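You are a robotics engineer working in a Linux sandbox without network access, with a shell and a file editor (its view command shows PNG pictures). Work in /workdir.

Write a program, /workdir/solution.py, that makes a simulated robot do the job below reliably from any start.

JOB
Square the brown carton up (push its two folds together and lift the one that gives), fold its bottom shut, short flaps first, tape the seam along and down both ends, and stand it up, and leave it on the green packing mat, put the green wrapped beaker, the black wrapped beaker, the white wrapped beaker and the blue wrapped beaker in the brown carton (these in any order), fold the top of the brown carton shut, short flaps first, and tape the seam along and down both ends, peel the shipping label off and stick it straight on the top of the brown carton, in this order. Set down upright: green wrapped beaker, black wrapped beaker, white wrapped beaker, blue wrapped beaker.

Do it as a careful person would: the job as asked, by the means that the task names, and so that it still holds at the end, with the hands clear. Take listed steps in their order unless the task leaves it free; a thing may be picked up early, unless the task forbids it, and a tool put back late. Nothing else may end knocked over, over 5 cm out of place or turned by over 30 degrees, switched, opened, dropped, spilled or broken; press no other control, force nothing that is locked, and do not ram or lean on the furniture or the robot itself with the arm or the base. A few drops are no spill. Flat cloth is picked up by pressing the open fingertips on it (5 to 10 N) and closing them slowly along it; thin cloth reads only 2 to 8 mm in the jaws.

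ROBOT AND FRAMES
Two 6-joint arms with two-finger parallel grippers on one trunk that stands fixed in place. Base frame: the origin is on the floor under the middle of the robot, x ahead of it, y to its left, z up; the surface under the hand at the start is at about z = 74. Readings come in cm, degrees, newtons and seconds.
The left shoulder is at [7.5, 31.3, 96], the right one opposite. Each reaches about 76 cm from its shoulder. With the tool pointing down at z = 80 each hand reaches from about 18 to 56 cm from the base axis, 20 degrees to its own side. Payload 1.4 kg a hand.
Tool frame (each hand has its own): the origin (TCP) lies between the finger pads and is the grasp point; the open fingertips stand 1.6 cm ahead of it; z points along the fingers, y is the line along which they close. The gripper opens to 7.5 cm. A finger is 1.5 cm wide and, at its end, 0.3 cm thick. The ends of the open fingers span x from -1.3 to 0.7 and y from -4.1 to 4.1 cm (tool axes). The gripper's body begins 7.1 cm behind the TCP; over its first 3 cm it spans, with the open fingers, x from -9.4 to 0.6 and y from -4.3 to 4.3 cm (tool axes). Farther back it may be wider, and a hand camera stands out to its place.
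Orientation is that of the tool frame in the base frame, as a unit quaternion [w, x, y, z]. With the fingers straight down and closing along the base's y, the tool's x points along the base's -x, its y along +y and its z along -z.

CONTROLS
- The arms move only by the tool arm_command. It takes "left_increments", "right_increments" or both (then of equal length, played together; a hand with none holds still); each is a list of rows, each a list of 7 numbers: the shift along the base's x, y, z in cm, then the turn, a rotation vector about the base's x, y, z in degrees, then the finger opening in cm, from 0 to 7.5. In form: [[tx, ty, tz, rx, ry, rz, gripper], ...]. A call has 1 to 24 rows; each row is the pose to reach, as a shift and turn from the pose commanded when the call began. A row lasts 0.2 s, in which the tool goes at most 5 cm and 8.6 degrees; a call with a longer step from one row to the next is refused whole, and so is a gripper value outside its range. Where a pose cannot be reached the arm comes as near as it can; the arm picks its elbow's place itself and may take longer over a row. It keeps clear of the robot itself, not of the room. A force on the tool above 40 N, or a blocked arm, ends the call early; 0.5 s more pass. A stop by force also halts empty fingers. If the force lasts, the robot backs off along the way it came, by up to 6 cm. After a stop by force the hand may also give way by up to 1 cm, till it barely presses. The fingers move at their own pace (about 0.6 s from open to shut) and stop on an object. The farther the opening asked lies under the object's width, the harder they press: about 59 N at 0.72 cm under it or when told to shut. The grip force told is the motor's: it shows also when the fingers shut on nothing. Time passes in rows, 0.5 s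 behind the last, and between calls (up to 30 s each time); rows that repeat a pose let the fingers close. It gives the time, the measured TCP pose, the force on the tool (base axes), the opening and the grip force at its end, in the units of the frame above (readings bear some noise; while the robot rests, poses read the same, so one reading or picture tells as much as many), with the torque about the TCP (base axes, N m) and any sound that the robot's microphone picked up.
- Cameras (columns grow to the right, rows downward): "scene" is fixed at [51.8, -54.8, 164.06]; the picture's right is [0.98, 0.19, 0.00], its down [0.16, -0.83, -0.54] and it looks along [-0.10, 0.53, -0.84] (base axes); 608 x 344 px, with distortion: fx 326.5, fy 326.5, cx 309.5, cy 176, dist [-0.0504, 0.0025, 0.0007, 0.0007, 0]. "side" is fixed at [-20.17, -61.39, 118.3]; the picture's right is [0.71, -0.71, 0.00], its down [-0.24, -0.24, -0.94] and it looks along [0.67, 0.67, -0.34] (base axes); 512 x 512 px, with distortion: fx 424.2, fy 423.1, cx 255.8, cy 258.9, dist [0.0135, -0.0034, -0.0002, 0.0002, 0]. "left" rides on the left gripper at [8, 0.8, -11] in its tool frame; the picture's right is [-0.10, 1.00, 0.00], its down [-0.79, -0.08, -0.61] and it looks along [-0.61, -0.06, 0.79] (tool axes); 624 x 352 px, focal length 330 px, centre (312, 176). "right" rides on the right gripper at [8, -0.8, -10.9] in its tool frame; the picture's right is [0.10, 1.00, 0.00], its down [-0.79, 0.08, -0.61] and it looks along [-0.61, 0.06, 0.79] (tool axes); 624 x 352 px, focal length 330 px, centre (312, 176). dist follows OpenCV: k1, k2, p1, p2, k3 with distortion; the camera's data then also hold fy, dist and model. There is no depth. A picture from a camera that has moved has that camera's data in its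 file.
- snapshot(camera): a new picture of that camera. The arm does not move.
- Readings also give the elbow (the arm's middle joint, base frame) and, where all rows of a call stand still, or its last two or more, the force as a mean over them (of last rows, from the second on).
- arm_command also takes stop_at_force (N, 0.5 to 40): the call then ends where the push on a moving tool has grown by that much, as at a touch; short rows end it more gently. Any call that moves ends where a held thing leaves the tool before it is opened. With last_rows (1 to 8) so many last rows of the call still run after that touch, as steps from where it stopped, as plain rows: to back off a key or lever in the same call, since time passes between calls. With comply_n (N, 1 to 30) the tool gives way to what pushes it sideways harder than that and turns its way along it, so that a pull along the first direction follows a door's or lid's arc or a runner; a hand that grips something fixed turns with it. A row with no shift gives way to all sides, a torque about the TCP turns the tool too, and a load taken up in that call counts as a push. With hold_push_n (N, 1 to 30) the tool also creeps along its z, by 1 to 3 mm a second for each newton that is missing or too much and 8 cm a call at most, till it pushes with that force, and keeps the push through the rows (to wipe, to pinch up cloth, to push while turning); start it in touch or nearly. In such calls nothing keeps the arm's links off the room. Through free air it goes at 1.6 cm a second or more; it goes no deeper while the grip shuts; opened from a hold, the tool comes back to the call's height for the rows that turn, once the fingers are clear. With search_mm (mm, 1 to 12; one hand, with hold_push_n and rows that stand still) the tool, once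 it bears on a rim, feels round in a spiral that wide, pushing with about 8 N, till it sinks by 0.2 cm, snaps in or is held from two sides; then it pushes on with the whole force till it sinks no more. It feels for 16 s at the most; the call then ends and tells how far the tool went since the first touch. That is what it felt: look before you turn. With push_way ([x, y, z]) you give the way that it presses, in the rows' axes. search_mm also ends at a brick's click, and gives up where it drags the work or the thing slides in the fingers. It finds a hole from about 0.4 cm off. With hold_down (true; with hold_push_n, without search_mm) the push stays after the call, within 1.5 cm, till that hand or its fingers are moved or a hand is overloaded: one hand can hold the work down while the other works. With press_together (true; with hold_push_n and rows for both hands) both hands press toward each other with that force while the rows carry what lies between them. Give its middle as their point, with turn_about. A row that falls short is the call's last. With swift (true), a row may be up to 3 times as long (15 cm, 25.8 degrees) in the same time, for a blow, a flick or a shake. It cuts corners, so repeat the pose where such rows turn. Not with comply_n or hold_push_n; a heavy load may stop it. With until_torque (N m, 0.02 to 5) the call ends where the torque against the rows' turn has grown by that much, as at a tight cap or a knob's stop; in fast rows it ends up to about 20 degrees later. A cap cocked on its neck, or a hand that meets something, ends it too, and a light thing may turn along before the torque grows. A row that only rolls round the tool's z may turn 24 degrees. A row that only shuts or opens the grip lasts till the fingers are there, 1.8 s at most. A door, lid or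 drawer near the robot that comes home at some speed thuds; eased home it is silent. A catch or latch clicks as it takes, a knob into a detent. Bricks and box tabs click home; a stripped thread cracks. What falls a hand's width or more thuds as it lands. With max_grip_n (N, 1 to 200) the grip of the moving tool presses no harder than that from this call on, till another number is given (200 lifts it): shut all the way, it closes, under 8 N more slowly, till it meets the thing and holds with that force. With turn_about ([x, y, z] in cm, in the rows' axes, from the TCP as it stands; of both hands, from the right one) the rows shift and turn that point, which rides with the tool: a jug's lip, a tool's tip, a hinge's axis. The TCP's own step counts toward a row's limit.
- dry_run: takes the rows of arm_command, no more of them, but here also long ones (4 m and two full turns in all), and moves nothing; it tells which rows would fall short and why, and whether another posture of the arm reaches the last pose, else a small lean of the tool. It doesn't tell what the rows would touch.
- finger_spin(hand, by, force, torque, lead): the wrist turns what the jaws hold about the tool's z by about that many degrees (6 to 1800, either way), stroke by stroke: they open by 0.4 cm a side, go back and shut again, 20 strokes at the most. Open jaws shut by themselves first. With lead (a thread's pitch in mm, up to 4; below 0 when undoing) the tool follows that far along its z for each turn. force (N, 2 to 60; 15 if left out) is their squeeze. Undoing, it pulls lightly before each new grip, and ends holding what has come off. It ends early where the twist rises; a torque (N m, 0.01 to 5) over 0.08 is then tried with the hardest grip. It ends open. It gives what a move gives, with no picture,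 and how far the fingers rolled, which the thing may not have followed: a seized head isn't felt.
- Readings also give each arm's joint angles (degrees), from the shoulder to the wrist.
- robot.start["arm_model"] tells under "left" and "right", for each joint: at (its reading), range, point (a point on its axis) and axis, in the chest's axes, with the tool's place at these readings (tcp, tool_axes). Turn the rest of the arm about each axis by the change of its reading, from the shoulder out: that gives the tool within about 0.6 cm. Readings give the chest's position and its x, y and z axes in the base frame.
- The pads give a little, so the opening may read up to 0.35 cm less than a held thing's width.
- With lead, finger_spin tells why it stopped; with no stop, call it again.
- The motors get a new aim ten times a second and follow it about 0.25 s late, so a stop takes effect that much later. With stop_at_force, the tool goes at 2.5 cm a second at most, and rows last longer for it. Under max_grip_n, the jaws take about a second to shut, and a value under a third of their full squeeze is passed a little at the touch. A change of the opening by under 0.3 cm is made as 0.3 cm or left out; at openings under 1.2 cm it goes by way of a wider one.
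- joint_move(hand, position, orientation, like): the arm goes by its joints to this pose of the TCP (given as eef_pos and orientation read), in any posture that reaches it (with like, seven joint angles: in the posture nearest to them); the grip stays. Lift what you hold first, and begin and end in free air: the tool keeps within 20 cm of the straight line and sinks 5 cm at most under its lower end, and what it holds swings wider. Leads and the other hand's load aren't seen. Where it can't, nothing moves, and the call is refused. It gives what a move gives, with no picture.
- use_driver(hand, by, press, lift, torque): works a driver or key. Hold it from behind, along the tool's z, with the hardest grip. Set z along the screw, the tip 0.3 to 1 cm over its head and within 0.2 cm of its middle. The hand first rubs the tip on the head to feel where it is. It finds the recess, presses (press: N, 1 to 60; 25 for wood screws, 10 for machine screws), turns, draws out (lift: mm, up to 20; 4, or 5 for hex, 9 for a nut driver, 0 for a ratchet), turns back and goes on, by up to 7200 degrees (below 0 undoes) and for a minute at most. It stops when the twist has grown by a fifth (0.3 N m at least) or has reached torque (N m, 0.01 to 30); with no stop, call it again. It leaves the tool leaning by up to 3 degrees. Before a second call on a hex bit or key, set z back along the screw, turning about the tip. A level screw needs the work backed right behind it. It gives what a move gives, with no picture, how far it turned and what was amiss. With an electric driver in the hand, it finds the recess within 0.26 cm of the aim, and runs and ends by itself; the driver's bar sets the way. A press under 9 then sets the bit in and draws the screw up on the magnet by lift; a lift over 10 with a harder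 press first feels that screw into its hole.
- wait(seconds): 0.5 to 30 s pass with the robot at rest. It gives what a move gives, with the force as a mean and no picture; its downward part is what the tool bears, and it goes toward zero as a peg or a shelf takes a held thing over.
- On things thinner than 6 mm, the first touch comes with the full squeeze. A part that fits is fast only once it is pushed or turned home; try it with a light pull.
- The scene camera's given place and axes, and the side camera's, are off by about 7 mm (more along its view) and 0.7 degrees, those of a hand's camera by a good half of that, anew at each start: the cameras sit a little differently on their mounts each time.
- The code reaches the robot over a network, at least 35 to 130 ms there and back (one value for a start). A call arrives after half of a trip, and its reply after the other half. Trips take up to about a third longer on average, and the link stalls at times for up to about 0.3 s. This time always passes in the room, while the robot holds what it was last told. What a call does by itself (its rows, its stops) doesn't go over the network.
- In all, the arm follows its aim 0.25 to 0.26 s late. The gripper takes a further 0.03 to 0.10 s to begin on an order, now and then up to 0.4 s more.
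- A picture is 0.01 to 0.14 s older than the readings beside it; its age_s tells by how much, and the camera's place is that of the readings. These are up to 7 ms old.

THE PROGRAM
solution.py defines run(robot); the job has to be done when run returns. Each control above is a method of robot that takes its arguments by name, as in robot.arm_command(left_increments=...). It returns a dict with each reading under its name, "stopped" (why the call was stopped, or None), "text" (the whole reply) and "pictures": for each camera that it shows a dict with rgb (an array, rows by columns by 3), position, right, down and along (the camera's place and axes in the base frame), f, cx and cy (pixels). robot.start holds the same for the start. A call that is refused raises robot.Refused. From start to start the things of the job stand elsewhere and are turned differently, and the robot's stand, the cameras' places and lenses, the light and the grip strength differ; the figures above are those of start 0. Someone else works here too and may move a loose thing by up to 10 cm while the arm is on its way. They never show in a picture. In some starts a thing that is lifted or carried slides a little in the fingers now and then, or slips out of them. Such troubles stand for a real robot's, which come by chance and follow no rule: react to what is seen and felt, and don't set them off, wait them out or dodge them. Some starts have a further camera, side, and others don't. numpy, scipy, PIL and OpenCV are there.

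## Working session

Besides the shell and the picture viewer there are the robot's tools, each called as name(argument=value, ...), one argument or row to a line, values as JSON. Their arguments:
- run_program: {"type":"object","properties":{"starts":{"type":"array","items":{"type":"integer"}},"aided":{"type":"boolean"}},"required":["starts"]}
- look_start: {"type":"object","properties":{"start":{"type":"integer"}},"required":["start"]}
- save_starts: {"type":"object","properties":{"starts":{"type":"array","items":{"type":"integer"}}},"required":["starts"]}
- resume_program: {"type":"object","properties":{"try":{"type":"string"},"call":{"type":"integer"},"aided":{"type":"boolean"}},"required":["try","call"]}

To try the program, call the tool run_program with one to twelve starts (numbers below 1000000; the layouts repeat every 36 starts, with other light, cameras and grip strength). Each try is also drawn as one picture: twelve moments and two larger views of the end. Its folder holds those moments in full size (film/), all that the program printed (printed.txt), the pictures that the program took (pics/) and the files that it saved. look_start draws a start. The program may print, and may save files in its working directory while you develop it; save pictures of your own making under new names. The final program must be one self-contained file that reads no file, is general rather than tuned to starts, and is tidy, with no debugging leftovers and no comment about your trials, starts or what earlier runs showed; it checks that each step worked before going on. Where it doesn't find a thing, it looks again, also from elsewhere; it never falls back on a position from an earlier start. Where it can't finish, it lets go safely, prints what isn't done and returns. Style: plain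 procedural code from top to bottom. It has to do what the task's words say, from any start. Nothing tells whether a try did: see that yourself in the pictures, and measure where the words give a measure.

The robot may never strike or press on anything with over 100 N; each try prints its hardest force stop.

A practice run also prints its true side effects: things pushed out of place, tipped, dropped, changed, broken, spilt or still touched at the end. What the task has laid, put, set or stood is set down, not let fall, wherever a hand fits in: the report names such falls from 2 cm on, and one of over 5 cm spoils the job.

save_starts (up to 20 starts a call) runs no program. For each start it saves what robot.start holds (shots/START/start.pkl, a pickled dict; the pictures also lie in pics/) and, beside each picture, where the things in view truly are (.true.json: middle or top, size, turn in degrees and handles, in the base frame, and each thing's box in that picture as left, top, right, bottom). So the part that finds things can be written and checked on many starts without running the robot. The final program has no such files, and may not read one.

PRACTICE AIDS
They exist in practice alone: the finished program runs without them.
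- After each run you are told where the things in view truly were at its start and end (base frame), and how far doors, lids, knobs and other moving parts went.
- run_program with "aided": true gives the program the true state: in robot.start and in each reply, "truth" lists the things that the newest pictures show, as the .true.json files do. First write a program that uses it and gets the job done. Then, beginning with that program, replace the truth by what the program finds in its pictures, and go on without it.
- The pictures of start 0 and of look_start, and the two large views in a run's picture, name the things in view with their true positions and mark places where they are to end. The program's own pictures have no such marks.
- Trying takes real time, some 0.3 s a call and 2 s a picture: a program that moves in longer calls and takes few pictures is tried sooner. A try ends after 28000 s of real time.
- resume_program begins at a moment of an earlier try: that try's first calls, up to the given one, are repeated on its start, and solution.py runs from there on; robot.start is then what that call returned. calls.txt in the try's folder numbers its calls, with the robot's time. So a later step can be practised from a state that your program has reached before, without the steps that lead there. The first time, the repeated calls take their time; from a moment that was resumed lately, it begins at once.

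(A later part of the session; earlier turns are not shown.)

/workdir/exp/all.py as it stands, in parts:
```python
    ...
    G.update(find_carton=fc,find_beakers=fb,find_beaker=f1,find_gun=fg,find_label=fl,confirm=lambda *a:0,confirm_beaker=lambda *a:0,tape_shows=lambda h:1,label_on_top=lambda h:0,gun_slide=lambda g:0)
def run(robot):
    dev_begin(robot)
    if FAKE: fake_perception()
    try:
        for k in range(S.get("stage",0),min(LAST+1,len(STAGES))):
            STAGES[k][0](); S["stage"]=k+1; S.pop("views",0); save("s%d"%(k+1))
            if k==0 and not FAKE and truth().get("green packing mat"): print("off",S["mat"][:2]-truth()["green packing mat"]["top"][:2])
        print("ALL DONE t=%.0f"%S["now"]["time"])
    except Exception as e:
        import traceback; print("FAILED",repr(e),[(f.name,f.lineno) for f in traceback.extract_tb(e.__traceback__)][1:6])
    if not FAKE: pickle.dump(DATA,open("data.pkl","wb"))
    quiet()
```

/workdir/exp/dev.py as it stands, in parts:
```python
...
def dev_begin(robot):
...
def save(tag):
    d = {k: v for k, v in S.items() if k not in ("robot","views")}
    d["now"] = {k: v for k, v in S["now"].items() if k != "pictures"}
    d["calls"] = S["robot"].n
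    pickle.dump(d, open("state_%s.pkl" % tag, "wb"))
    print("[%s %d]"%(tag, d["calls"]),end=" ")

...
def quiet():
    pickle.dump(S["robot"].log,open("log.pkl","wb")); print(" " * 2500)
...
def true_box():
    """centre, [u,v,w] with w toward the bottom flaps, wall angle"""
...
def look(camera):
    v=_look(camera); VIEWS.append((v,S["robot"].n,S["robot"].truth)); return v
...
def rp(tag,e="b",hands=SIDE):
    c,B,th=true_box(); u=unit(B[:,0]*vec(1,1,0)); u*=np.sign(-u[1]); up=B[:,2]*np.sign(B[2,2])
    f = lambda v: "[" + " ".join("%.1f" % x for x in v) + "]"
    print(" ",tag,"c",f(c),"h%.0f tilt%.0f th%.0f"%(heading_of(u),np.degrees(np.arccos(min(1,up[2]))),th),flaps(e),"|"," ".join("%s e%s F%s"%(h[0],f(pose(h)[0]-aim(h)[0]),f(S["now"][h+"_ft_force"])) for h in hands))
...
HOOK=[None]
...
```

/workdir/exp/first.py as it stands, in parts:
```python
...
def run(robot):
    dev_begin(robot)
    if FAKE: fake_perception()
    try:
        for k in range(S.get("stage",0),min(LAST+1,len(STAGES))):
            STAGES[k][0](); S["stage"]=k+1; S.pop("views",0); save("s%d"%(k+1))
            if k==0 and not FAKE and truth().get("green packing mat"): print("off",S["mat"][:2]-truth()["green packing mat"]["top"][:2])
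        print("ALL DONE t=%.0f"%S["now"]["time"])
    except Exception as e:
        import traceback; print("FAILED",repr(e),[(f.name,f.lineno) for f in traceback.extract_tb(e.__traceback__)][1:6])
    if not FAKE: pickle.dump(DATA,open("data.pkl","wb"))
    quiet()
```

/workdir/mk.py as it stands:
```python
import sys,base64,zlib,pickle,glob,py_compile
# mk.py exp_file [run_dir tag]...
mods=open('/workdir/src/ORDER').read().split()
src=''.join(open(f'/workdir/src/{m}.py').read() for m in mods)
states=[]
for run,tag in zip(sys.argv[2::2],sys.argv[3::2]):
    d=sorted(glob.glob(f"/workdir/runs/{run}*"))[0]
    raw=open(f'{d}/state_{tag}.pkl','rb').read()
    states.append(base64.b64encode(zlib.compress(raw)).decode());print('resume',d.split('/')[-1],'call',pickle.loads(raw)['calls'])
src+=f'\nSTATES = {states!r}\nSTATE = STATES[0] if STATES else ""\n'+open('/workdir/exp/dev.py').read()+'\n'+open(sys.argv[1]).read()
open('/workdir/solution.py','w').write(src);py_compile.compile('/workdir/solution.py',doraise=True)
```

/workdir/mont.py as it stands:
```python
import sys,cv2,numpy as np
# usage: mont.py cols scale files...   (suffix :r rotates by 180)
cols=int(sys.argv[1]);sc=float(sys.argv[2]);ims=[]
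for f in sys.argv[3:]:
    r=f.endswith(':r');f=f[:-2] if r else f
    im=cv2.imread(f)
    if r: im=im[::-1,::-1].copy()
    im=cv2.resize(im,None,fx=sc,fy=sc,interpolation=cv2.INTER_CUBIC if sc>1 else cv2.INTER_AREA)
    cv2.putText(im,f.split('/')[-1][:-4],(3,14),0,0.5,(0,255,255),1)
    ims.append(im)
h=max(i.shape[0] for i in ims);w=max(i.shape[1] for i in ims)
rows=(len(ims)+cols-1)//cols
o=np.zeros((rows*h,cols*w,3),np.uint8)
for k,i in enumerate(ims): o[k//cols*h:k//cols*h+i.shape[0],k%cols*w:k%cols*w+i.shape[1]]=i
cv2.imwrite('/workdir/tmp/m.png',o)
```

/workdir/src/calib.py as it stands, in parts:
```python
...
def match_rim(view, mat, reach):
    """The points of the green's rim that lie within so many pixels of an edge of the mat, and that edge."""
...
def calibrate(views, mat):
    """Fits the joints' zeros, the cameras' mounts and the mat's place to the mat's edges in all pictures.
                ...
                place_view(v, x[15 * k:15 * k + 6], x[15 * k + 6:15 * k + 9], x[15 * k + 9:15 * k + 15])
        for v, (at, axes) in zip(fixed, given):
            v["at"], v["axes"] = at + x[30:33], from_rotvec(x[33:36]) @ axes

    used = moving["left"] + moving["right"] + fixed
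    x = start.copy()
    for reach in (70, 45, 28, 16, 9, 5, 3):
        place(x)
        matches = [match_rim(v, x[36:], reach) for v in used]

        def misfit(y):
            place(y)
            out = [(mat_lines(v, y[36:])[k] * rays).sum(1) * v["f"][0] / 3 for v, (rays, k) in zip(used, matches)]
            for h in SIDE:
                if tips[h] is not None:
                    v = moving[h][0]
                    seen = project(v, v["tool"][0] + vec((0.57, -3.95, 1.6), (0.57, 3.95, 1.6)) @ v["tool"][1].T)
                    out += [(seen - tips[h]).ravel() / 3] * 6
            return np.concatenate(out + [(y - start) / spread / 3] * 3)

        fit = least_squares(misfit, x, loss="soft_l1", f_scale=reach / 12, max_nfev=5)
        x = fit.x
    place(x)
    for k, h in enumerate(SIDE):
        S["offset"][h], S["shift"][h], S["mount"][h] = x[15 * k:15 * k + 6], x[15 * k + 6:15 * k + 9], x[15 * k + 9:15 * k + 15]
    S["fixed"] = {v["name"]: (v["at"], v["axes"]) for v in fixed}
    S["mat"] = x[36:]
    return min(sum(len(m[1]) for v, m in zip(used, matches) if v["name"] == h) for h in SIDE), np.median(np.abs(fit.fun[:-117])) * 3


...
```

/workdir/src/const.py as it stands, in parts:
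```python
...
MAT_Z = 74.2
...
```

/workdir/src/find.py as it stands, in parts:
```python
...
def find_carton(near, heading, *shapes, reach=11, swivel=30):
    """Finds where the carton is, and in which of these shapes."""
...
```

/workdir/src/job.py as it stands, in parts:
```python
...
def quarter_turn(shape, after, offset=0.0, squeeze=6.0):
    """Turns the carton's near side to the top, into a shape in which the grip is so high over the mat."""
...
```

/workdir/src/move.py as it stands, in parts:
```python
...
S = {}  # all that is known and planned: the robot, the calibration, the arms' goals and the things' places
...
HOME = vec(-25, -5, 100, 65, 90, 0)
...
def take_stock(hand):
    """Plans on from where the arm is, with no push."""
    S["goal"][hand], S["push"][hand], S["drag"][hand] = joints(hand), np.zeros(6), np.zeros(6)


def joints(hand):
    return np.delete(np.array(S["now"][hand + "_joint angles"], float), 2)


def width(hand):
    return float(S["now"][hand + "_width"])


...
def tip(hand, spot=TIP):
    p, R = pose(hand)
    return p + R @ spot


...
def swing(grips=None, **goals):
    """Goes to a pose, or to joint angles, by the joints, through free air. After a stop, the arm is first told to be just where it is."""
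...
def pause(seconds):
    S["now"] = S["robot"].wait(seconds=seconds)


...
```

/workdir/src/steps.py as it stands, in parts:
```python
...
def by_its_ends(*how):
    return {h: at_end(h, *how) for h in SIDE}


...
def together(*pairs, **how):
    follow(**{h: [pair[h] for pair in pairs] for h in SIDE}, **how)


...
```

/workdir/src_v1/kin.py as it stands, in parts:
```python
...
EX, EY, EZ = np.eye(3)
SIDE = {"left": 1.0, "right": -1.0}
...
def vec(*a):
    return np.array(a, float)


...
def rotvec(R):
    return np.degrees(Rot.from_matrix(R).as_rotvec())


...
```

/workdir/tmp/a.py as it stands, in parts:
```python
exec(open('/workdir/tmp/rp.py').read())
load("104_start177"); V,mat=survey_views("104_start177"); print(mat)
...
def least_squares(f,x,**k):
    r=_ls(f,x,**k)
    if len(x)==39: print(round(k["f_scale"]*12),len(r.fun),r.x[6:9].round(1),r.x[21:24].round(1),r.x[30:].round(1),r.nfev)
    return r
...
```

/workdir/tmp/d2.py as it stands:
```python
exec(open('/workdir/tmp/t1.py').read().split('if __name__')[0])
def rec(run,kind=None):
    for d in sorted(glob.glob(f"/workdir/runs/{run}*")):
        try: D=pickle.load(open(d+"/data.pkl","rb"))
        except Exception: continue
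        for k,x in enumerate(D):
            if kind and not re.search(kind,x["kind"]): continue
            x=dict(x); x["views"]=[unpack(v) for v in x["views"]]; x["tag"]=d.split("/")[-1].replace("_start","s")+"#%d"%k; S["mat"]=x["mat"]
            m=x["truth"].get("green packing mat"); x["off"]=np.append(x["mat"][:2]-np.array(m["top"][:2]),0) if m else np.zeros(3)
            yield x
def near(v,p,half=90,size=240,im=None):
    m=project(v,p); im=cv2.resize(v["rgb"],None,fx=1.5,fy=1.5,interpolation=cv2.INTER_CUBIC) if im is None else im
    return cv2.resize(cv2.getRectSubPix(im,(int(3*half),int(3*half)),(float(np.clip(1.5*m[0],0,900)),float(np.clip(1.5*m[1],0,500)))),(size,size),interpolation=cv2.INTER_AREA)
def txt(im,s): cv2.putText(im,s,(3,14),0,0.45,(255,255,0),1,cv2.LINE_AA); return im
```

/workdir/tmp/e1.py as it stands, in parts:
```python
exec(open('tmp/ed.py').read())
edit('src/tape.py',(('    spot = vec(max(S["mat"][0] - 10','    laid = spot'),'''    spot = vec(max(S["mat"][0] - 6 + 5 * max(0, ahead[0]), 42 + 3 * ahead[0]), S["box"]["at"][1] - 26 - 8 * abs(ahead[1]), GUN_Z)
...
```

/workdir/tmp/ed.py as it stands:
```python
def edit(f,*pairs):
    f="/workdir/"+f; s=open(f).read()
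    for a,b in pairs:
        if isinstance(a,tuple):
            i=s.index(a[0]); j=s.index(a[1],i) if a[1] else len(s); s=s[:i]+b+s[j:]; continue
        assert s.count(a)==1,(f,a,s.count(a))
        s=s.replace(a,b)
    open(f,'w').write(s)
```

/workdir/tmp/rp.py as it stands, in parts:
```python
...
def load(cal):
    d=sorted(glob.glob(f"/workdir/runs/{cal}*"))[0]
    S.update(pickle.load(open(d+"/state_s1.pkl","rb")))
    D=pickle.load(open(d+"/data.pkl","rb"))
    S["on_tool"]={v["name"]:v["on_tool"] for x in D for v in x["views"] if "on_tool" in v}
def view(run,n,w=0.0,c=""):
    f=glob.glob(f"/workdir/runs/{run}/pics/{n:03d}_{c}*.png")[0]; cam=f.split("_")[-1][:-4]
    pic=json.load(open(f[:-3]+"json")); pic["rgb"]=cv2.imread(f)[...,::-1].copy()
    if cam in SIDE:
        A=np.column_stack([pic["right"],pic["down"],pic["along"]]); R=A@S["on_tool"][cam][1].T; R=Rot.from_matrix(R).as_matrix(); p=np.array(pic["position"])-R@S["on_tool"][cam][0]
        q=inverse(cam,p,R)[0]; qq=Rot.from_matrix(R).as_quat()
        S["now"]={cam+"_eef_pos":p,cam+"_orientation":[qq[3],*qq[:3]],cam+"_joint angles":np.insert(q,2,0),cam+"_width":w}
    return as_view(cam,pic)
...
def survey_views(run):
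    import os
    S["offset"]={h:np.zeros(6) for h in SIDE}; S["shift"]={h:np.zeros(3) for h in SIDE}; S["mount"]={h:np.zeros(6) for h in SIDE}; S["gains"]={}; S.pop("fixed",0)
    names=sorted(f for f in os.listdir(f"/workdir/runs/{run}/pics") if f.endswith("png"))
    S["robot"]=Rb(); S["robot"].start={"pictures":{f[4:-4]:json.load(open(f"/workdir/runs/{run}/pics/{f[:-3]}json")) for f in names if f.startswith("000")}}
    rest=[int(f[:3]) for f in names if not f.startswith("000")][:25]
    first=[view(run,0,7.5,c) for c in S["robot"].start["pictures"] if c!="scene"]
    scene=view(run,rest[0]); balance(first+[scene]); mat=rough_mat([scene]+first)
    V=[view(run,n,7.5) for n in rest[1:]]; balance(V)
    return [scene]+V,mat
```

View /workdir/tmp/m.png

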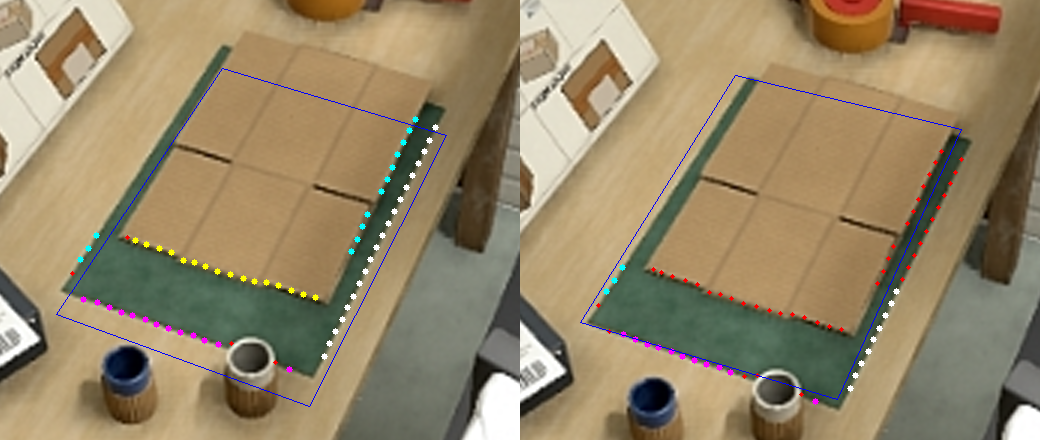

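```bash
cd /workdir; cp src/calib.py tmp/calib_old.py; python3 - <<'EOF'
exec(open('tmp/ed.py').read())
edit('src/calib.py',
('        matches = [match_rim(v, x[36:], reach) for v in used]','        matches = [match_rim(v, x[36:], reach if v["name"] in SIDE else 2 + reach / 6) for v in used]'),
('''            return np.concatenate(out + [(y - start) / spread / 3] * 3)

        fit = least_squares(misfit, x, loss="soft_l1", f_scale=reach / 12, max_nfev=5)''','''            out = np.concatenate(out)
            return np.append(out * np.sqrt(2 / (1 + np.hypot(1, out * 12 / reach))), 0.5 * (y - start) / spread)

        fit = least_squares(misfit, x, max_nfev=5)'''),
('np.abs(fit.fun[:-117])','np.abs(fit.fun[:-39])'))
EOF
cat > tmp/b.py <<'EOF'
exec(open('/workdir/tmp/rp.py').read())
new=open('/workdir/src/calib.py').read(); old=open('/workdir/tmp/calib_old.py').read()
import os,time
for d in sorted(sum([glob.glob(f"/workdir/runs/{r}_*") for r in sys.argv[1].split(",")],[])):
    run=d.split("/")[-1]
    try:
        load(run); D=pickle.load(open(d+"/data.pkl","rb")); T=[x["truth"]["green packing mat"]["top"] for x in D if "green packing mat" in x["truth"]][0]
    except Exception as e: print(run,repr(e)); continue
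    msg=run
    for code in (old,new):
        exec(code); V,mat=survey_views(run); n,mis=calibrate(V,mat); g=S["robot"].start["pictures"]["scene"]
        dR=np.linalg.norm(rotvec(S["fixed"]["scene"][1]@np.column_stack([g[k] for k in("right","down","along")]).T)); dp=np.linalg.norm(S["fixed"]["scene"][0]-g["position"])
        msg+=" | n%d s%d m%.2f off%s dR%.1f dp%.1f"%(n,len(match_rim(V[0],S["mat"],2.5)[1]),mis,(S["mat"][:2]-T[:2]).round(1),dR,dp)
    print(msg,flush=True)
EOF
(OMP_NUM_THREADS=1 python3 tmp/b.py 101,104 > tmp/b1.txt &  OMP_NUM_THREADS=1 python3 tmp/b.py 093,089 > tmp/b2.txt; wait); cat tmp/b1.txt tmp/b2.txt
```

```text
101_start108 | n874 s48 m0.36 off[-0.9  0.5] dR0.4 dp0.1 | n875 s48 m0.35 off[-0.9  0.4] dR0.5 dp0.2
101_start122 | n778 s65 m0.49 off[-0.2  0.2] dR0.3 dp0.1 | n778 s65 m0.47 off[-0.2  0.1] dR0.4 dp0.1
101_start124 | n901 s56 m0.40 off[ 1.  -0.1] dR0.6 dp0.3 | n901 s56 m0.39 off[ 0.8 -0.1] dR0.6 dp0.4
101_start125 | n828 s0 m0.31 off[-0.3 -0.2] dR0.0 dp0.0 | n828 s0 m0.30 off[-0.3 -0.2] dR0.0 dp0.0
101_start126 | n985 s43 m0.35 off[-0.5 -0.2] dR0.4 dp0.3 | n985 s43 m0.34 off[-0.5 -0.2] dR0.4 dp0.3
101_start127 | n833 s53 m0.48 off[-1.  -0.4] dR0.2 dp0.2 | n833 s53 m0.46 off[-1.  -0.2] dR0.2 dp0.2
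101_start129 | n766 s49 m0.37 off[ 0.2 -0.8] dR0.2 dp0.3 | n766 s49 m0.37 off[-0.  -0.8] dR0.2 dp0.3
101_start131 | n1044 s56 m0.50 off[0.3 0. ] dR0.4 dp0.2 | n1044 s56 m0.48 off[0.2 0.1] dR0.4 dp0.3
101_start132 | n778 s58 m0.38 off[0.4 0.8] dR0.2 dp0.2 | n779 s58 m0.37 off[0.2 0.8] dR0.3 dp0.2
101_start133 | n737 s19 m0.30 off[0.4 0.3] dR0.4 dp0.2 | n737 s19 m0.30 off[0.5 0.3] dR0.4 dp0.2
101_start135 | n1244 s57 m0.51 off[0.8 0. ] dR0.3 dp0.2 | n1244 s57 m0.48 off[0.4 0. ] dR0.4 dp0.3
101_start136 | n866 s47 m0.34 off[-0.9  0.2] dR0.3 dp0.4 | n866 s47 m0.34 off[-0.8  0.1] dR0.3 dp0.5
104_start145 | n887 s58 m0.46 off[-0.2  0.3] dR0.6 dp0.5 | n887 s58 m0.44 off[0.1 0.3] dR0.6 dp0.5
104_start148 | n789 s64 m0.42 off[-0.1  0.1] dR0.2 dp0.3 | n789 s64 m0.40 off[0. 0.] dR0.2 dp0.3
104_start177 | n1004 s16 m0.40 off[ 2.2 -1.4] dR2.8 dp3.5 | n1004 s34 m0.36 off[ 0.1 -0.3] dR0.5 dp0.2
089_start13 | n845 s46 m0.33 off[-0.1 -0. ] dR0.3 dp0.2 | n845 s46 m0.32 off[-0.2 -0. ] dR0.3 dp0.2
089_start15 | n945 s44 m0.37 off[-0.7 -0.1] dR0.4 dp0.4 | n945 s44 m0.36 off[-0.7 -0.1] dR0.4 dp0.4
089_start2 | n960 s68 m0.46 off[-0.1 -0.5] dR0.7 dp0.5 | n960 s68 m0.45 off[ 0.  -0.6] dR0.6 dp0.5
089_start22 | n830 s43 m0.32 off[0.4 0.1] dR0.1 dp0.1 | n830 s43 m0.31 off[0.5 0.1] dR0.2 dp0.2
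089_start26 | n733 s45 m0.52 off[ 1.  -0.1] dR0.4 dp0.4 | n733 s45 m0.49 off[ 0.7 -0.2] dR0.5 dp0.5
089_start29 | n866 s45 m0.55 off[ 0.1 -0.1] dR0.2 dp0.4 | n866 s45 m0.53 off[ 0.1 -0.1] dR0.2 dp0.4
089_start6 | n946 s25 m0.35 off[-0.3  0.3] dR0.3 dp0.2 | n946 s25 m0.34 off[-0.2  0.3] dR0.3 dp0.2
089_start9 | n976 s63 m0.35 off[-0.8  0.3] dR0.6 dp0.2 | n976 s63 m0.34 off[-0.8  0.2] dR0.6 dp0.2
093_start10 | n865 s61 m0.35 off[-0.5 -0.1] dR0.4 dp0.4 | n865 s61 m0.34 off[-0.6 -0.1] dR0.4 dp0.4
093_start11 | n1039 s0 m0.39 off[-0.8  0.3] dR0.0 dp0.0 | n1039 s0 m0.38 off[-0.8  0.3] dR0.0 dp0.0
093_start12 | n963 s16 m0.50 off[1.5 0.3] dR0.9 dp0.2 | n963 s16 m0.48 off[1.8 0.3] dR0.8 dp0.3
093_start22 | n834 s43 m0.32 off[0.4 0.1] dR0.1 dp0.2 | n834 s43 m0.32 off[0.5 0.1] dR0.2 dp0.2
093_start3 | n1021 s55 m0.52 off[-0.5 -0.2] dR0.5 dp0.4 | n1021 s55 m0.49 off[-0.6 -0.1] dR0.4 dp0.5
093_start5 | n707 s104 m0.41 off[-0.3 -0.2] dR0.3 dp0.2 | n707 s104 m0.39 off[-0.2 -0.2] dR0.3 dp0.3
093_start6 | n949 s25 m0.43 off[-0.3  0.3] dR0.3 dp0.2 | n949 s25 m0.42 off[-0.3  0.3] dR0.3 dp0.2
093_start7 | n771 s69 m0.36 off[ 0.5 -0.5] dR0.2 dp0.3 | n771 s69 m0.35 off[ 0.6 -0.6] dR0.3 dp0.3
093_start8 | n985 s66 m0.39 off[0.  0.1] dR0.1 dp0.4 | n985 s66 m0.38 off[0.1 0.1] dR0.1 dp0.4
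093_start9 | n969 s62 m0.37 off[-0.7  0.3] dR0.7 dp0.2 | n969 s62 m0.36 off[-0.7  0.3] dR0.6 dp0.2
```

```bash
cd /workdir
cat > exp/e34.py <<'EOF'
exec_all=0
def adopt():
    for h in SIDE: take_stock(h); S["sent"][h]=joints(h)
    S["unsure"]=set(SIDE); S["grip"]={h:width(h) for h in SIDE}
def run(robot):
    dev_begin(robot); adopt()
    def hook(tag):
        look("scene"); look("side") if "side" in S["gains"] else 0
        try: c,B,th=true_box(); print(tag,"c",c.round(1),"w",B[:,2].round(2),"ang %.0f"%np.degrees(np.arctan2(-B[2,2],B[0,2])),"tips",tip("left").round(1),tip("right").round(1),"F",S["now"]["left_ft_force"],S["now"]["right_ft_force"])
        except Exception as e: print(tag,e)
    HOOK[0]=hook
    try:
        swing(left=HOME,right=HOME)
        find_carton(S["place"]["turn"],0,"on its side"); save("side")
        quarter_turn("top open", 8.3, -3, 7)
        hook("end")
    except Exception as e:
        import traceback; print("FAILED",repr(e),[(f.name,f.lineno) for f in traceback.extract_tb(e.__traceback__)][1:6])
    quiet()
EOF
python3 - <<'EOF'
a=open('/workdir/exp/all.py').read(); open('/workdir/exp/base.py','w').write(a[:a.index("def run(robot)")]+open('/workdir/exp/e34.py').read().split("def run(robot)")[0])
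e=open('/workdir/exp/e34.py').read(); open('/workdir/exp/e34.py','w').write("def run(robot)"+e.split("def run(robot)")[1])
EOF
cat exp/base.py exp/e34.py > tmp/e.py; python3 mk.py tmp/e.py 104_start148 s1
```

```text
resume 104_start148 call 72
```

resume_program(
  try="103_start148",
  call=348,
  aided=true,
)

```text
start 148: the program ran to its end; ended at 880 s after 40 calls; force stops 0; side effects: carton back top is still touched; picture: runs/105_start148/film.png
truly, at the start (base frame, cm): brown carton middle [54.8, -16.4, 74.4], turned -94.0 degrees; green packing mat top [52.5, -20.0, 74.2], turned -90.0 degrees; green wrapped beaker middle [37.1, 3.9, 77.7], turned -51.0 degrees; brown carton inside top [50.4, -16.0, 82.0], turned -94.0 degrees; black wrapped beaker middle [42.7, 23.9, 77.6], turned 112.0 degrees; white wrapped beaker middle [47.4, 8.2, 77.6], turned 161.0 degrees; blue wrapped beaker middle [56.5, 12.5, 77.6], turned 42.0 degrees; shipping label middle [68.7, 16.4, 81.5], turned -54.0 degrees; brown carton left bottom flap middle [46.6, -12.2, 75.0], turned to 0.0 degrees (shut 90.0, open 0.0); brown carton front bottom flap middle [46.0, -15.7, 74.4], turned to 0.0 degrees (shut 90.0, open 0.0); brown carton left wall middle [55.1, -12.8, 75.0], turned to 2.0 degrees (shut 90.0, open 0.0); brown carton back bottom flap middle [44.9, -30.6, 75.3], turned to 0.0 degrees (shut 90.0, open 0.0); brown carton right bottom flap middle [45.0, -34.2, 74.6], turned to -0.0 degrees (shut 90.0, open 0.0); brown carton back wall middle [53.7, -31.3, 75.3], turned to 178.0 degrees (shut 90.0, open 0.0); brown carton left top flap middle [63.6, -13.5, 75.0], turned to 0.0 degrees (shut 90.0, open 0.0); brown carton right wall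 middle [53.5, -34.8, 74.6], turned to 2.0 degrees (shut 90.0, open 0.0)
truly, at the end (base frame, cm): brown carton middle [35.2, -15.4, 83.8], turned -90.0 degrees; green packing mat top [52.5, -20.0, 74.2], turned -90.0 degrees; green wrapped beaker middle [51.5, 20.7, 77.6], turned -22.0 degrees; brown carton inside top [33.1, -15.5, 75.2], turned -90.0 degrees; black wrapped beaker middle [42.7, 23.9, 77.6], turned 112.0 degrees; white wrapped beaker middle [46.6, 11.0, 77.6], turned 165.0 degrees; blue wrapped beaker middle [56.5, 12.5, 77.6], turned 42.0 degrees; shipping label middle [68.7, 16.4, 81.5], turned -54.0 degrees; brown carton right top flap middle [23.8, -27.0, 84.3], turned to -0.0 degrees (shut 90.0, open 0.0); brown carton front top flap middle [28.8, -15.4, 89.9], turned to 1.2 degrees (shut 90.0, open 0.0); brown carton back top flap middle [18.5, -16.2, 79.3], turned to 6.4 degrees (shut 90.0, open 0.0); brown carton right wall middle [29.9, -27.0, 78.3], turned to 87.4 degrees (shut 90.0, open 0.0); brown carton left top flap middle [23.7, -4.6, 84.2], turned to 0.4 degrees (shut 90.0, open 0.0); brown carton right bottom flap middle [33.2, -23.2, 75.0], turned to 89.8 degrees (shut 90.0, open 0.0); brown carton back wall middle [24.5, -16.2, 72.8], turned to 92.6 degrees (shut 90.0, open 0.0); brown carton front bottom flap middle [36.2, -15.5, 77.6], turned to 90.1 degrees (shut 90.0, open 0.0)
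truly, parts that move: brown carton left bottom flap turns from 90 (shut) to 0 (open) degrees: 0 at the start, 0 to 144.5 on the way, 89.9 at the end; brown carton front bottom flap turns from 90 (shut) to 0 (open) degrees: 0 at the start, -2.6 to 90.3 on the way, 90.1 at the end; brown carton left wall turns from 90 (shut) to 0 (open) degrees: 2 at the start, 2 to 92.6 on the way, 87.4 at the end; brown carton back bottom flap turns from 90 (shut) to 0 (open) degrees: 0 at the start, -2.8 to 90.3 on the way, 90 at the end; brown carton right bottom flap turns from 90 (shut) to 0 (open) degrees: -0 at the start, -0 to 142.9 on the way, 89.8 at the end; brown carton back wall turns from 90 (shut) to 0 (open) degrees: 178 at the start, 45 to 178 on the way, 92.6 at the end; brown carton left top flap turns from 90 (shut) to 0 (open) degrees: 0 at the start, 0 to 0.4 on the way, 0.4 at the end; brown carton right wall turns from 90 (shut) to 0 (open) degrees: 2 at the start, 2 to 135 on the way, 87.4 at the end
```

```bash
cd /workdir; head -c 2500 runs/105_start148/printed.txt; ls runs/105_start148/pics | grep png | tr '\n' ' '
```

```text
state match [0.0]
  on its side[45.8 -16.3] h2 s0 q0.45 e[0.1 0.2] dh-0 th87 
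[side 80] lean 70 74 [-4, -4, -4, -4]
held c [ 45.9 -16.4  82.1] w [ 1.    0.02 -0.  ] ang 0 tips [42.7 -5.2 82.9] [ 42.7 -27.6  81.8] F [-0.9, 8.7, -0.1] [-0.7, -8.0, 1.0]
turned c [ 41.7 -16.3  83.4] w [-0.62  0.04 -0.79] ang 128 tips [43.4 -5.1 85.7] [ 42.9 -27.8  86.2] F [-1.2, 6.7, -0.2] [-2.5, -6.0, -0.5]
down c [ 44.  -16.3  83.5] w [-0.77  0.03 -0.64] ang 140 tips [46.2 -5.1 83.9] [ 45.5 -27.5  83.2] F [-2.8, 7.6, 2.1] [-0.5, -6.7, 1.7]
  on its side[30.1 -9.1] h1 s0 q0.09 e[0.2 6.7] dh0 th87 
  on its side[28.7 -37.0] h0 s0 q0.08 e[-1.2 -21.2] dh0 th87 
  on its side[33.9 -15.0] h3 s0 q0.11 e[4.0 0.8] dh3 th87 
FAILED Failed('the carton is not to be seen as it should be') [('quarter_turn', 1913), ('find_carton', 986), ('search', 948)]
                                                                                                                                                                                                                                                                                                                                                                                                                                                                                                                                                                                                                                                                                                                                                                                                                                                                                                                                                                                                                                                                                                                                                                                                                                                                                                                                                                                                                                                                                                                                                                                                                                                                                                              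                      402_left.png 404_right.png 405_scene.png 407_left.png 408_right.png 409_scene.png 412_scene.png 413_side.png 416_scene.png 417_side.png 419_scene.png 420_side.png 424_left.png 426_right.png 427_scene.png 429_left.png 431_right.png 432_scene.png 434_left.png 436_right.png 437_scene.png 
```

```bash
cd /workdir; P=runs/105_start148/pics; python3 mont.py 4 0.75 $P/412_scene.png $P/416_scene.png $P/419_scene.png $P/427_scene.png $P/413_side.png $P/417_side.png $P/420_side.png; ls runs/105_start148/film; grep -h -B0 -A0 "^lean\|lean [0-9]" runs/101_*/printed.txt | grep -o "lean [0-9]* [0-9]* \[[^]]*\]" | paste - - - 
```

```text
00_0s.png
01_40s.png
02_83s.png
03_131s.png
04_187s.png
05_267s.png
06_393s.png
07_577s.png
08_798s.png
09_831s.png
10_856s.png
11_880s.png
lean 70 84 [-14, -14, -14, -14]	lean 70 90 [-20, -20, -20, -20]	lean 60 80 [-20, -20, -20, -20]
lean 70 86 [-16, -16, -16, -16]	lean 70 90 [-20, -20, -20, -20]	lean 62 84 [-22, -22, -22, -22]
lean 70 80 [-10, -10, -10, -10]	lean 70 84 [-14, -14, -14, -14]	lean 70 84 [-14, -14, -14, -14]
lean 70 86 [-16, -16, -16, -16]	lean 70 90 [-20, -20, -20, -20]	lean 58 80 [-22, -22, -22, -22]
lean 70 86 [-16, -16, -16, -16]	lean 70 90 [-20, -20, -20, -20]	lean 58 80 [-22, -22, -22, -22]
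lean 70 80 [-10, -10, -10, -10]	lean 70 78 [-8, -8, -8, -8]	lean 70 82 [-12, -12, -12, -10]
lean 70 82 [-12, -12, -12, -10]	lean 70 86 [-16, -16, -16, -16]	lean 70 90 [-20, -20, -20, -20]
lean 62 82 [-20, -20, -20, -20]	lean 64 84 [-20, -20, -20, -20]	lean 62 86 [-24, -24, -24, -24]
lean 50 76 [-26, -26, -26, -24]	lean 70 82 [-12, -12, -12, -12]	lean 70 86 [-16, -16, -16, -16]
lean 64 80 [-16, -16, -16, -16]	lean 66 80 [-14, -14, -14, -14]	lean 70 78 [-8, -8, -8, -8]
lean 70 82 [-12, -12, -12, -12]	lean 70 82 [-12, -12, -12, -12]	
```

View /workdir/tmp/m.png

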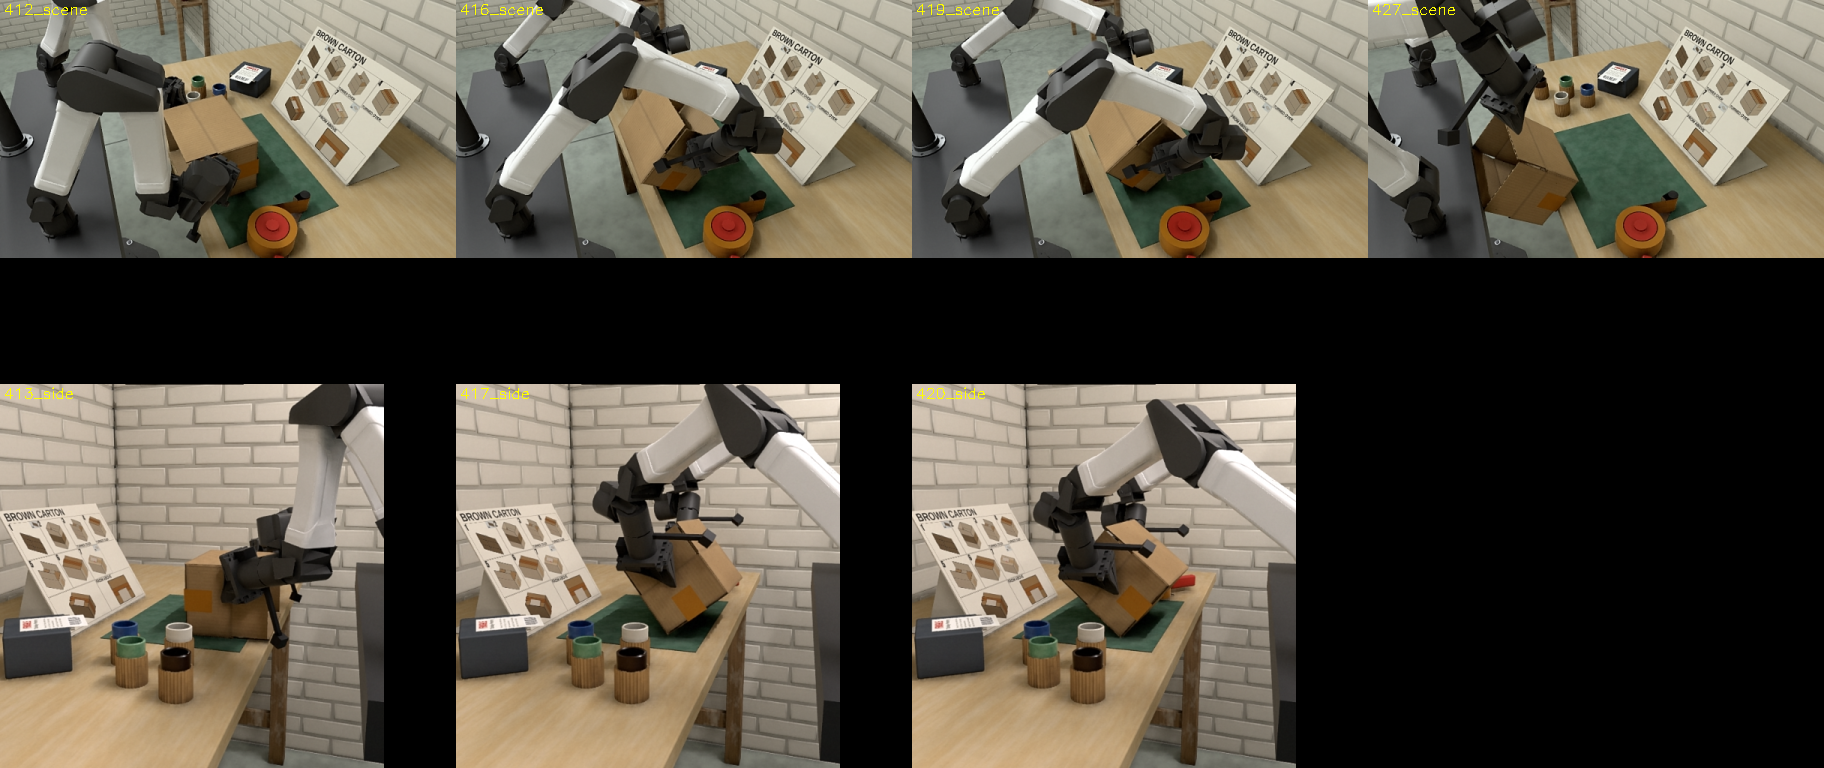

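```bash
cd /workdir
cat > exp/e35.py <<'EOF'
def ang():
    look("scene"); look("side"); c,B,th=true_box(); return c,np.degrees(np.arctan2(-B[2,2],B[0,2]))
def trial(offset,squeeze):
    c,a=ang(); middle=vec(c[0]+offset,c[1],MAT_Z+7.85); first,amount,before,after=70,74,7.85,5.3-offset
    def on_edge(a,lift=0.): return vec(middle[0],middle[1],MAT_Z+before*np.cos(np.radians(a))+after*np.sin(np.radians(a))+lift)
    way=[by_its_ends(on_edge(a,1.5),0,first-a,0,squeeze) for a in np.linspace(0,amount,7)]
    swing(**by_its_ends(middle + 20 * EZ, 0, 40, 5), grips={"left": 0, "right": 0})
    together(by_its_ends(middle + 8 * EZ, 0, first, 4), by_its_ends(middle, 0, first, 2.5))
    together(by_its_ends(middle, 0, first), by_its_ends(middle, 0, first, 0, squeeze), step=1)
    together(way[0],step=1.5); a0=ang()[1]; pause(2); a1=ang()[1]
    together(*way[1:4],step=1.5,turn=4); a2=ang()[1]
    together(*way[4:],step=1.5,turn=4); c3,a3=ang(); pause(3); a4=ang()[1]
    print("off",offset,"sq",squeeze,"x %.1f lifted %.0f %.0f at37 %.0f at74 %.0f %.0f"%(c[0],a0,a1,a2,a3,a4),"grip",(tip("left")-c3).round(1),(tip("right")-c3).round(1))
    together(*way[::-1],by_its_ends(middle, 0, first, 0, squeeze),step=1.5,turn=4)
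    together(by_its_ends(middle, 0, first), by_its_ends(middle, 0, first, 2.5),step=1)
    together(by_its_ends(middle + 8 * EZ, 0, first, 4),by_its_ends(middle + 20 * EZ, 0, 40, 5))
    c,a=ang(); print("back",c.round(1),round(a))
    return abs(a)<5 and abs(c[0]-46)<5
def run(robot):
    dev_begin(robot); adopt()
    try:
        for how in ((-1.2,7),(-2,7),(-0.3,7),(-1.2,9),(-3,7)):
            if not trial(*how): break
    except Exception as e:
        import traceback; print("FAILED",repr(e),[(f.name,f.lineno) for f in traceback.extract_tb(e.__traceback__)][1:6])
    quiet()
EOF
cat exp/base.py exp/e35.py > tmp/e.py; python3 mk.py tmp/e.py 105_start148 side; sed -n 1,10p runs/105_start148/calls.txt; sed -n 346,358p runs/105_start148/calls.txt
```

```text
resume 105_start148 call 80
1 3.6 s arm_command
2 7.1 s arm_command
3 7.3 s snapshot
4 10.7 s arm_command
5 13.9 s arm_command
6 14.0 s snapshot
7 17.0 s arm_command
8 17.1 s snapshot
9 20.4 s arm_command
10 20.5 s snapshot
346 798.2 s arm_command
347 798.3 s snapshot
348 803.1 s arm_command
349 804.0 s joint_move
350 804.8 s joint_move
351 807.4 s arm_command
352 812.1 s arm_command
353 812.2 s snapshot
354 817.0 s arm_command
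355 817.1 s snapshot
356 817.2 s snapshot
357 822.0 s arm_command
358 822.1 s snapshot
```

resume_program(
  try="105_start148",
  call=354,
  aided=true,
)

```text
start 148: the program ran to its end; ended at 904 s after 54 calls; force stops 0; side effects: none; picture: runs/106_start148/film.png
truly, at the start (base frame, cm): brown carton middle [54.8, -16.4, 74.4], turned -94.0 degrees; green packing mat top [52.5, -20.0, 74.2], turned -90.0 degrees; green wrapped beaker middle [37.1, 3.9, 77.7], turned -51.0 degrees; brown carton inside top [50.4, -16.0, 82.0], turned -94.0 degrees; black wrapped beaker middle [42.7, 23.9, 77.6], turned 112.0 degrees; white wrapped beaker middle [47.4, 8.2, 77.6], turned 161.0 degrees; blue wrapped beaker middle [56.5, 12.5, 77.6], turned 42.0 degrees; shipping label middle [68.7, 16.4, 81.5], turned -54.0 degrees; brown carton left bottom flap middle [46.6, -12.2, 75.0], turned to 0.0 degrees (shut 90.0, open 0.0); brown carton front bottom flap middle [46.0, -15.7, 74.4], turned to 0.0 degrees (shut 90.0, open 0.0); brown carton left wall middle [55.1, -12.8, 75.0], turned to 2.0 degrees (shut 90.0, open 0.0); brown carton back bottom flap middle [44.9, -30.6, 75.3], turned to 0.0 degrees (shut 90.0, open 0.0); brown carton right bottom flap middle [45.0, -34.2, 74.6], turned to -0.0 degrees (shut 90.0, open 0.0); brown carton back wall middle [53.7, -31.3, 75.3], turned to 178.0 degrees (shut 90.0, open 0.0); brown carton left top flap middle [63.6, -13.5, 75.0], turned to 0.0 degrees (shut 90.0, open 0.0); brown carton right wall middle [53.5, -34.8, 74.6], turned to 2.0 degrees (shut 90.0, open 0.0)
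truly, at the end (base frame, cm): brown carton middle [59.5, -15.1, 79.4], turned -86.0 degrees; green wrapped beaker middle [51.5, 20.7, 77.6], turned -22.0 degrees; black wrapped beaker middle [42.7, 23.9, 77.6], turned 112.0 degrees; white wrapped beaker middle [46.6, 11.0, 77.6], turned 165.0 degrees; blue wrapped beaker middle [56.5, 12.5, 77.6], turned 42.0 degrees; shipping label middle [68.7, 16.4, 81.5], turned -54.0 degrees; brown carton left top flap middle [51.0, -4.8, 87.9], turned to 0.4 degrees (shut 90.0, open 0.0); brown carton right top flap middle [52.7, -27.1, 87.9], turned to -0.0 degrees (shut 90.0, open 0.0); brown carton back top flap middle [44.3, -16.8, 88.3], turned to 1.0 degrees (shut 90.0, open 0.0); brown carton left wall middle [51.0, -4.8, 79.4], turned to 87.5 degrees (shut 90.0, open 0.0); brown carton right wall middle [52.6, -27.1, 79.4], turned to 87.5 degrees (shut 90.0, open 0.0); brown carton front top flap middle [59.4, -15.1, 88.3], turned to 1.0 degrees (shut 90.0, open 0.0); red tape gun middle [45.6, -46.6, 77.0], turned 51.0 degrees; brown carton back wall middle [44.2, -16.8, 79.4], turned to 92.5 degrees (shut 90.0, open 0.0); brown carton left bottom flap middle [51.4, -8.6, 74.8], turned to 89.8 degrees (shut 90.0, open 0.0); brown carton back bottom flap middle [48.0, -16.6, 74.4], turned to 90.0 degrees (shut 90.0, open 0.0)
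truly, parts that move: brown carton left bottom flap turns from 90 (shut) to 0 (open) degrees: 0 at the start, 0 to 144.5 on the way, 89.8 at the end; brown carton front bottom flap turns from 90 (shut) to 0 (open) degrees: 0 at the start, -2.6 to 90.3 on the way, 90.1 at the end; brown carton left wall turns from 90 (shut) to 0 (open) degrees: 2 at the start, 2 to 92.6 on the way, 87.5 at the end; brown carton back bottom flap turns from 90 (shut) to 0 (open) degrees: 0 at the start, -2.8 to 90.3 on the way, 90 at the end; brown carton right bottom flap turns from 90 (shut) to 0 (open) degrees: -0 at the start, -0 to 142.9 on the way, 89.8 at the end; brown carton back wall turns from 90 (shut) to 0 (open) degrees: 178 at the start, 45 to 178 on the way, 92.5 at the end; brown carton left top flap turns from 90 (shut) to 0 (open) degrees: 0 at the start, 0 to 0.4 on the way, 0.4 at the end; brown carton right wall turns from 90 (shut) to 0 (open) degrees: 2 at the start, 2 to 135 on the way, 87.5 at the end
```

```bash
cd /workdir; head -c 1500 runs/106_start148/printed.txt | sed 's/  *$//'
```

```text
state match [0.0]
off -1.2 sq 7 x 45.7 lifted -1 -1 at37 31 at74 66 67 grip [-0.1 11.4  1. ] [ -0.9 -11.3   1.3]
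back [ 46.2 -16.6  82. ] 0
off -2 sq 7 x 46.2 lifted 8 8 at37 53 at74 90 90 grip [ 0.3 11.3  1.9] [ -0.5 -11.3   2.2]
back [ 51.8 -15.9  79.4] 90
```

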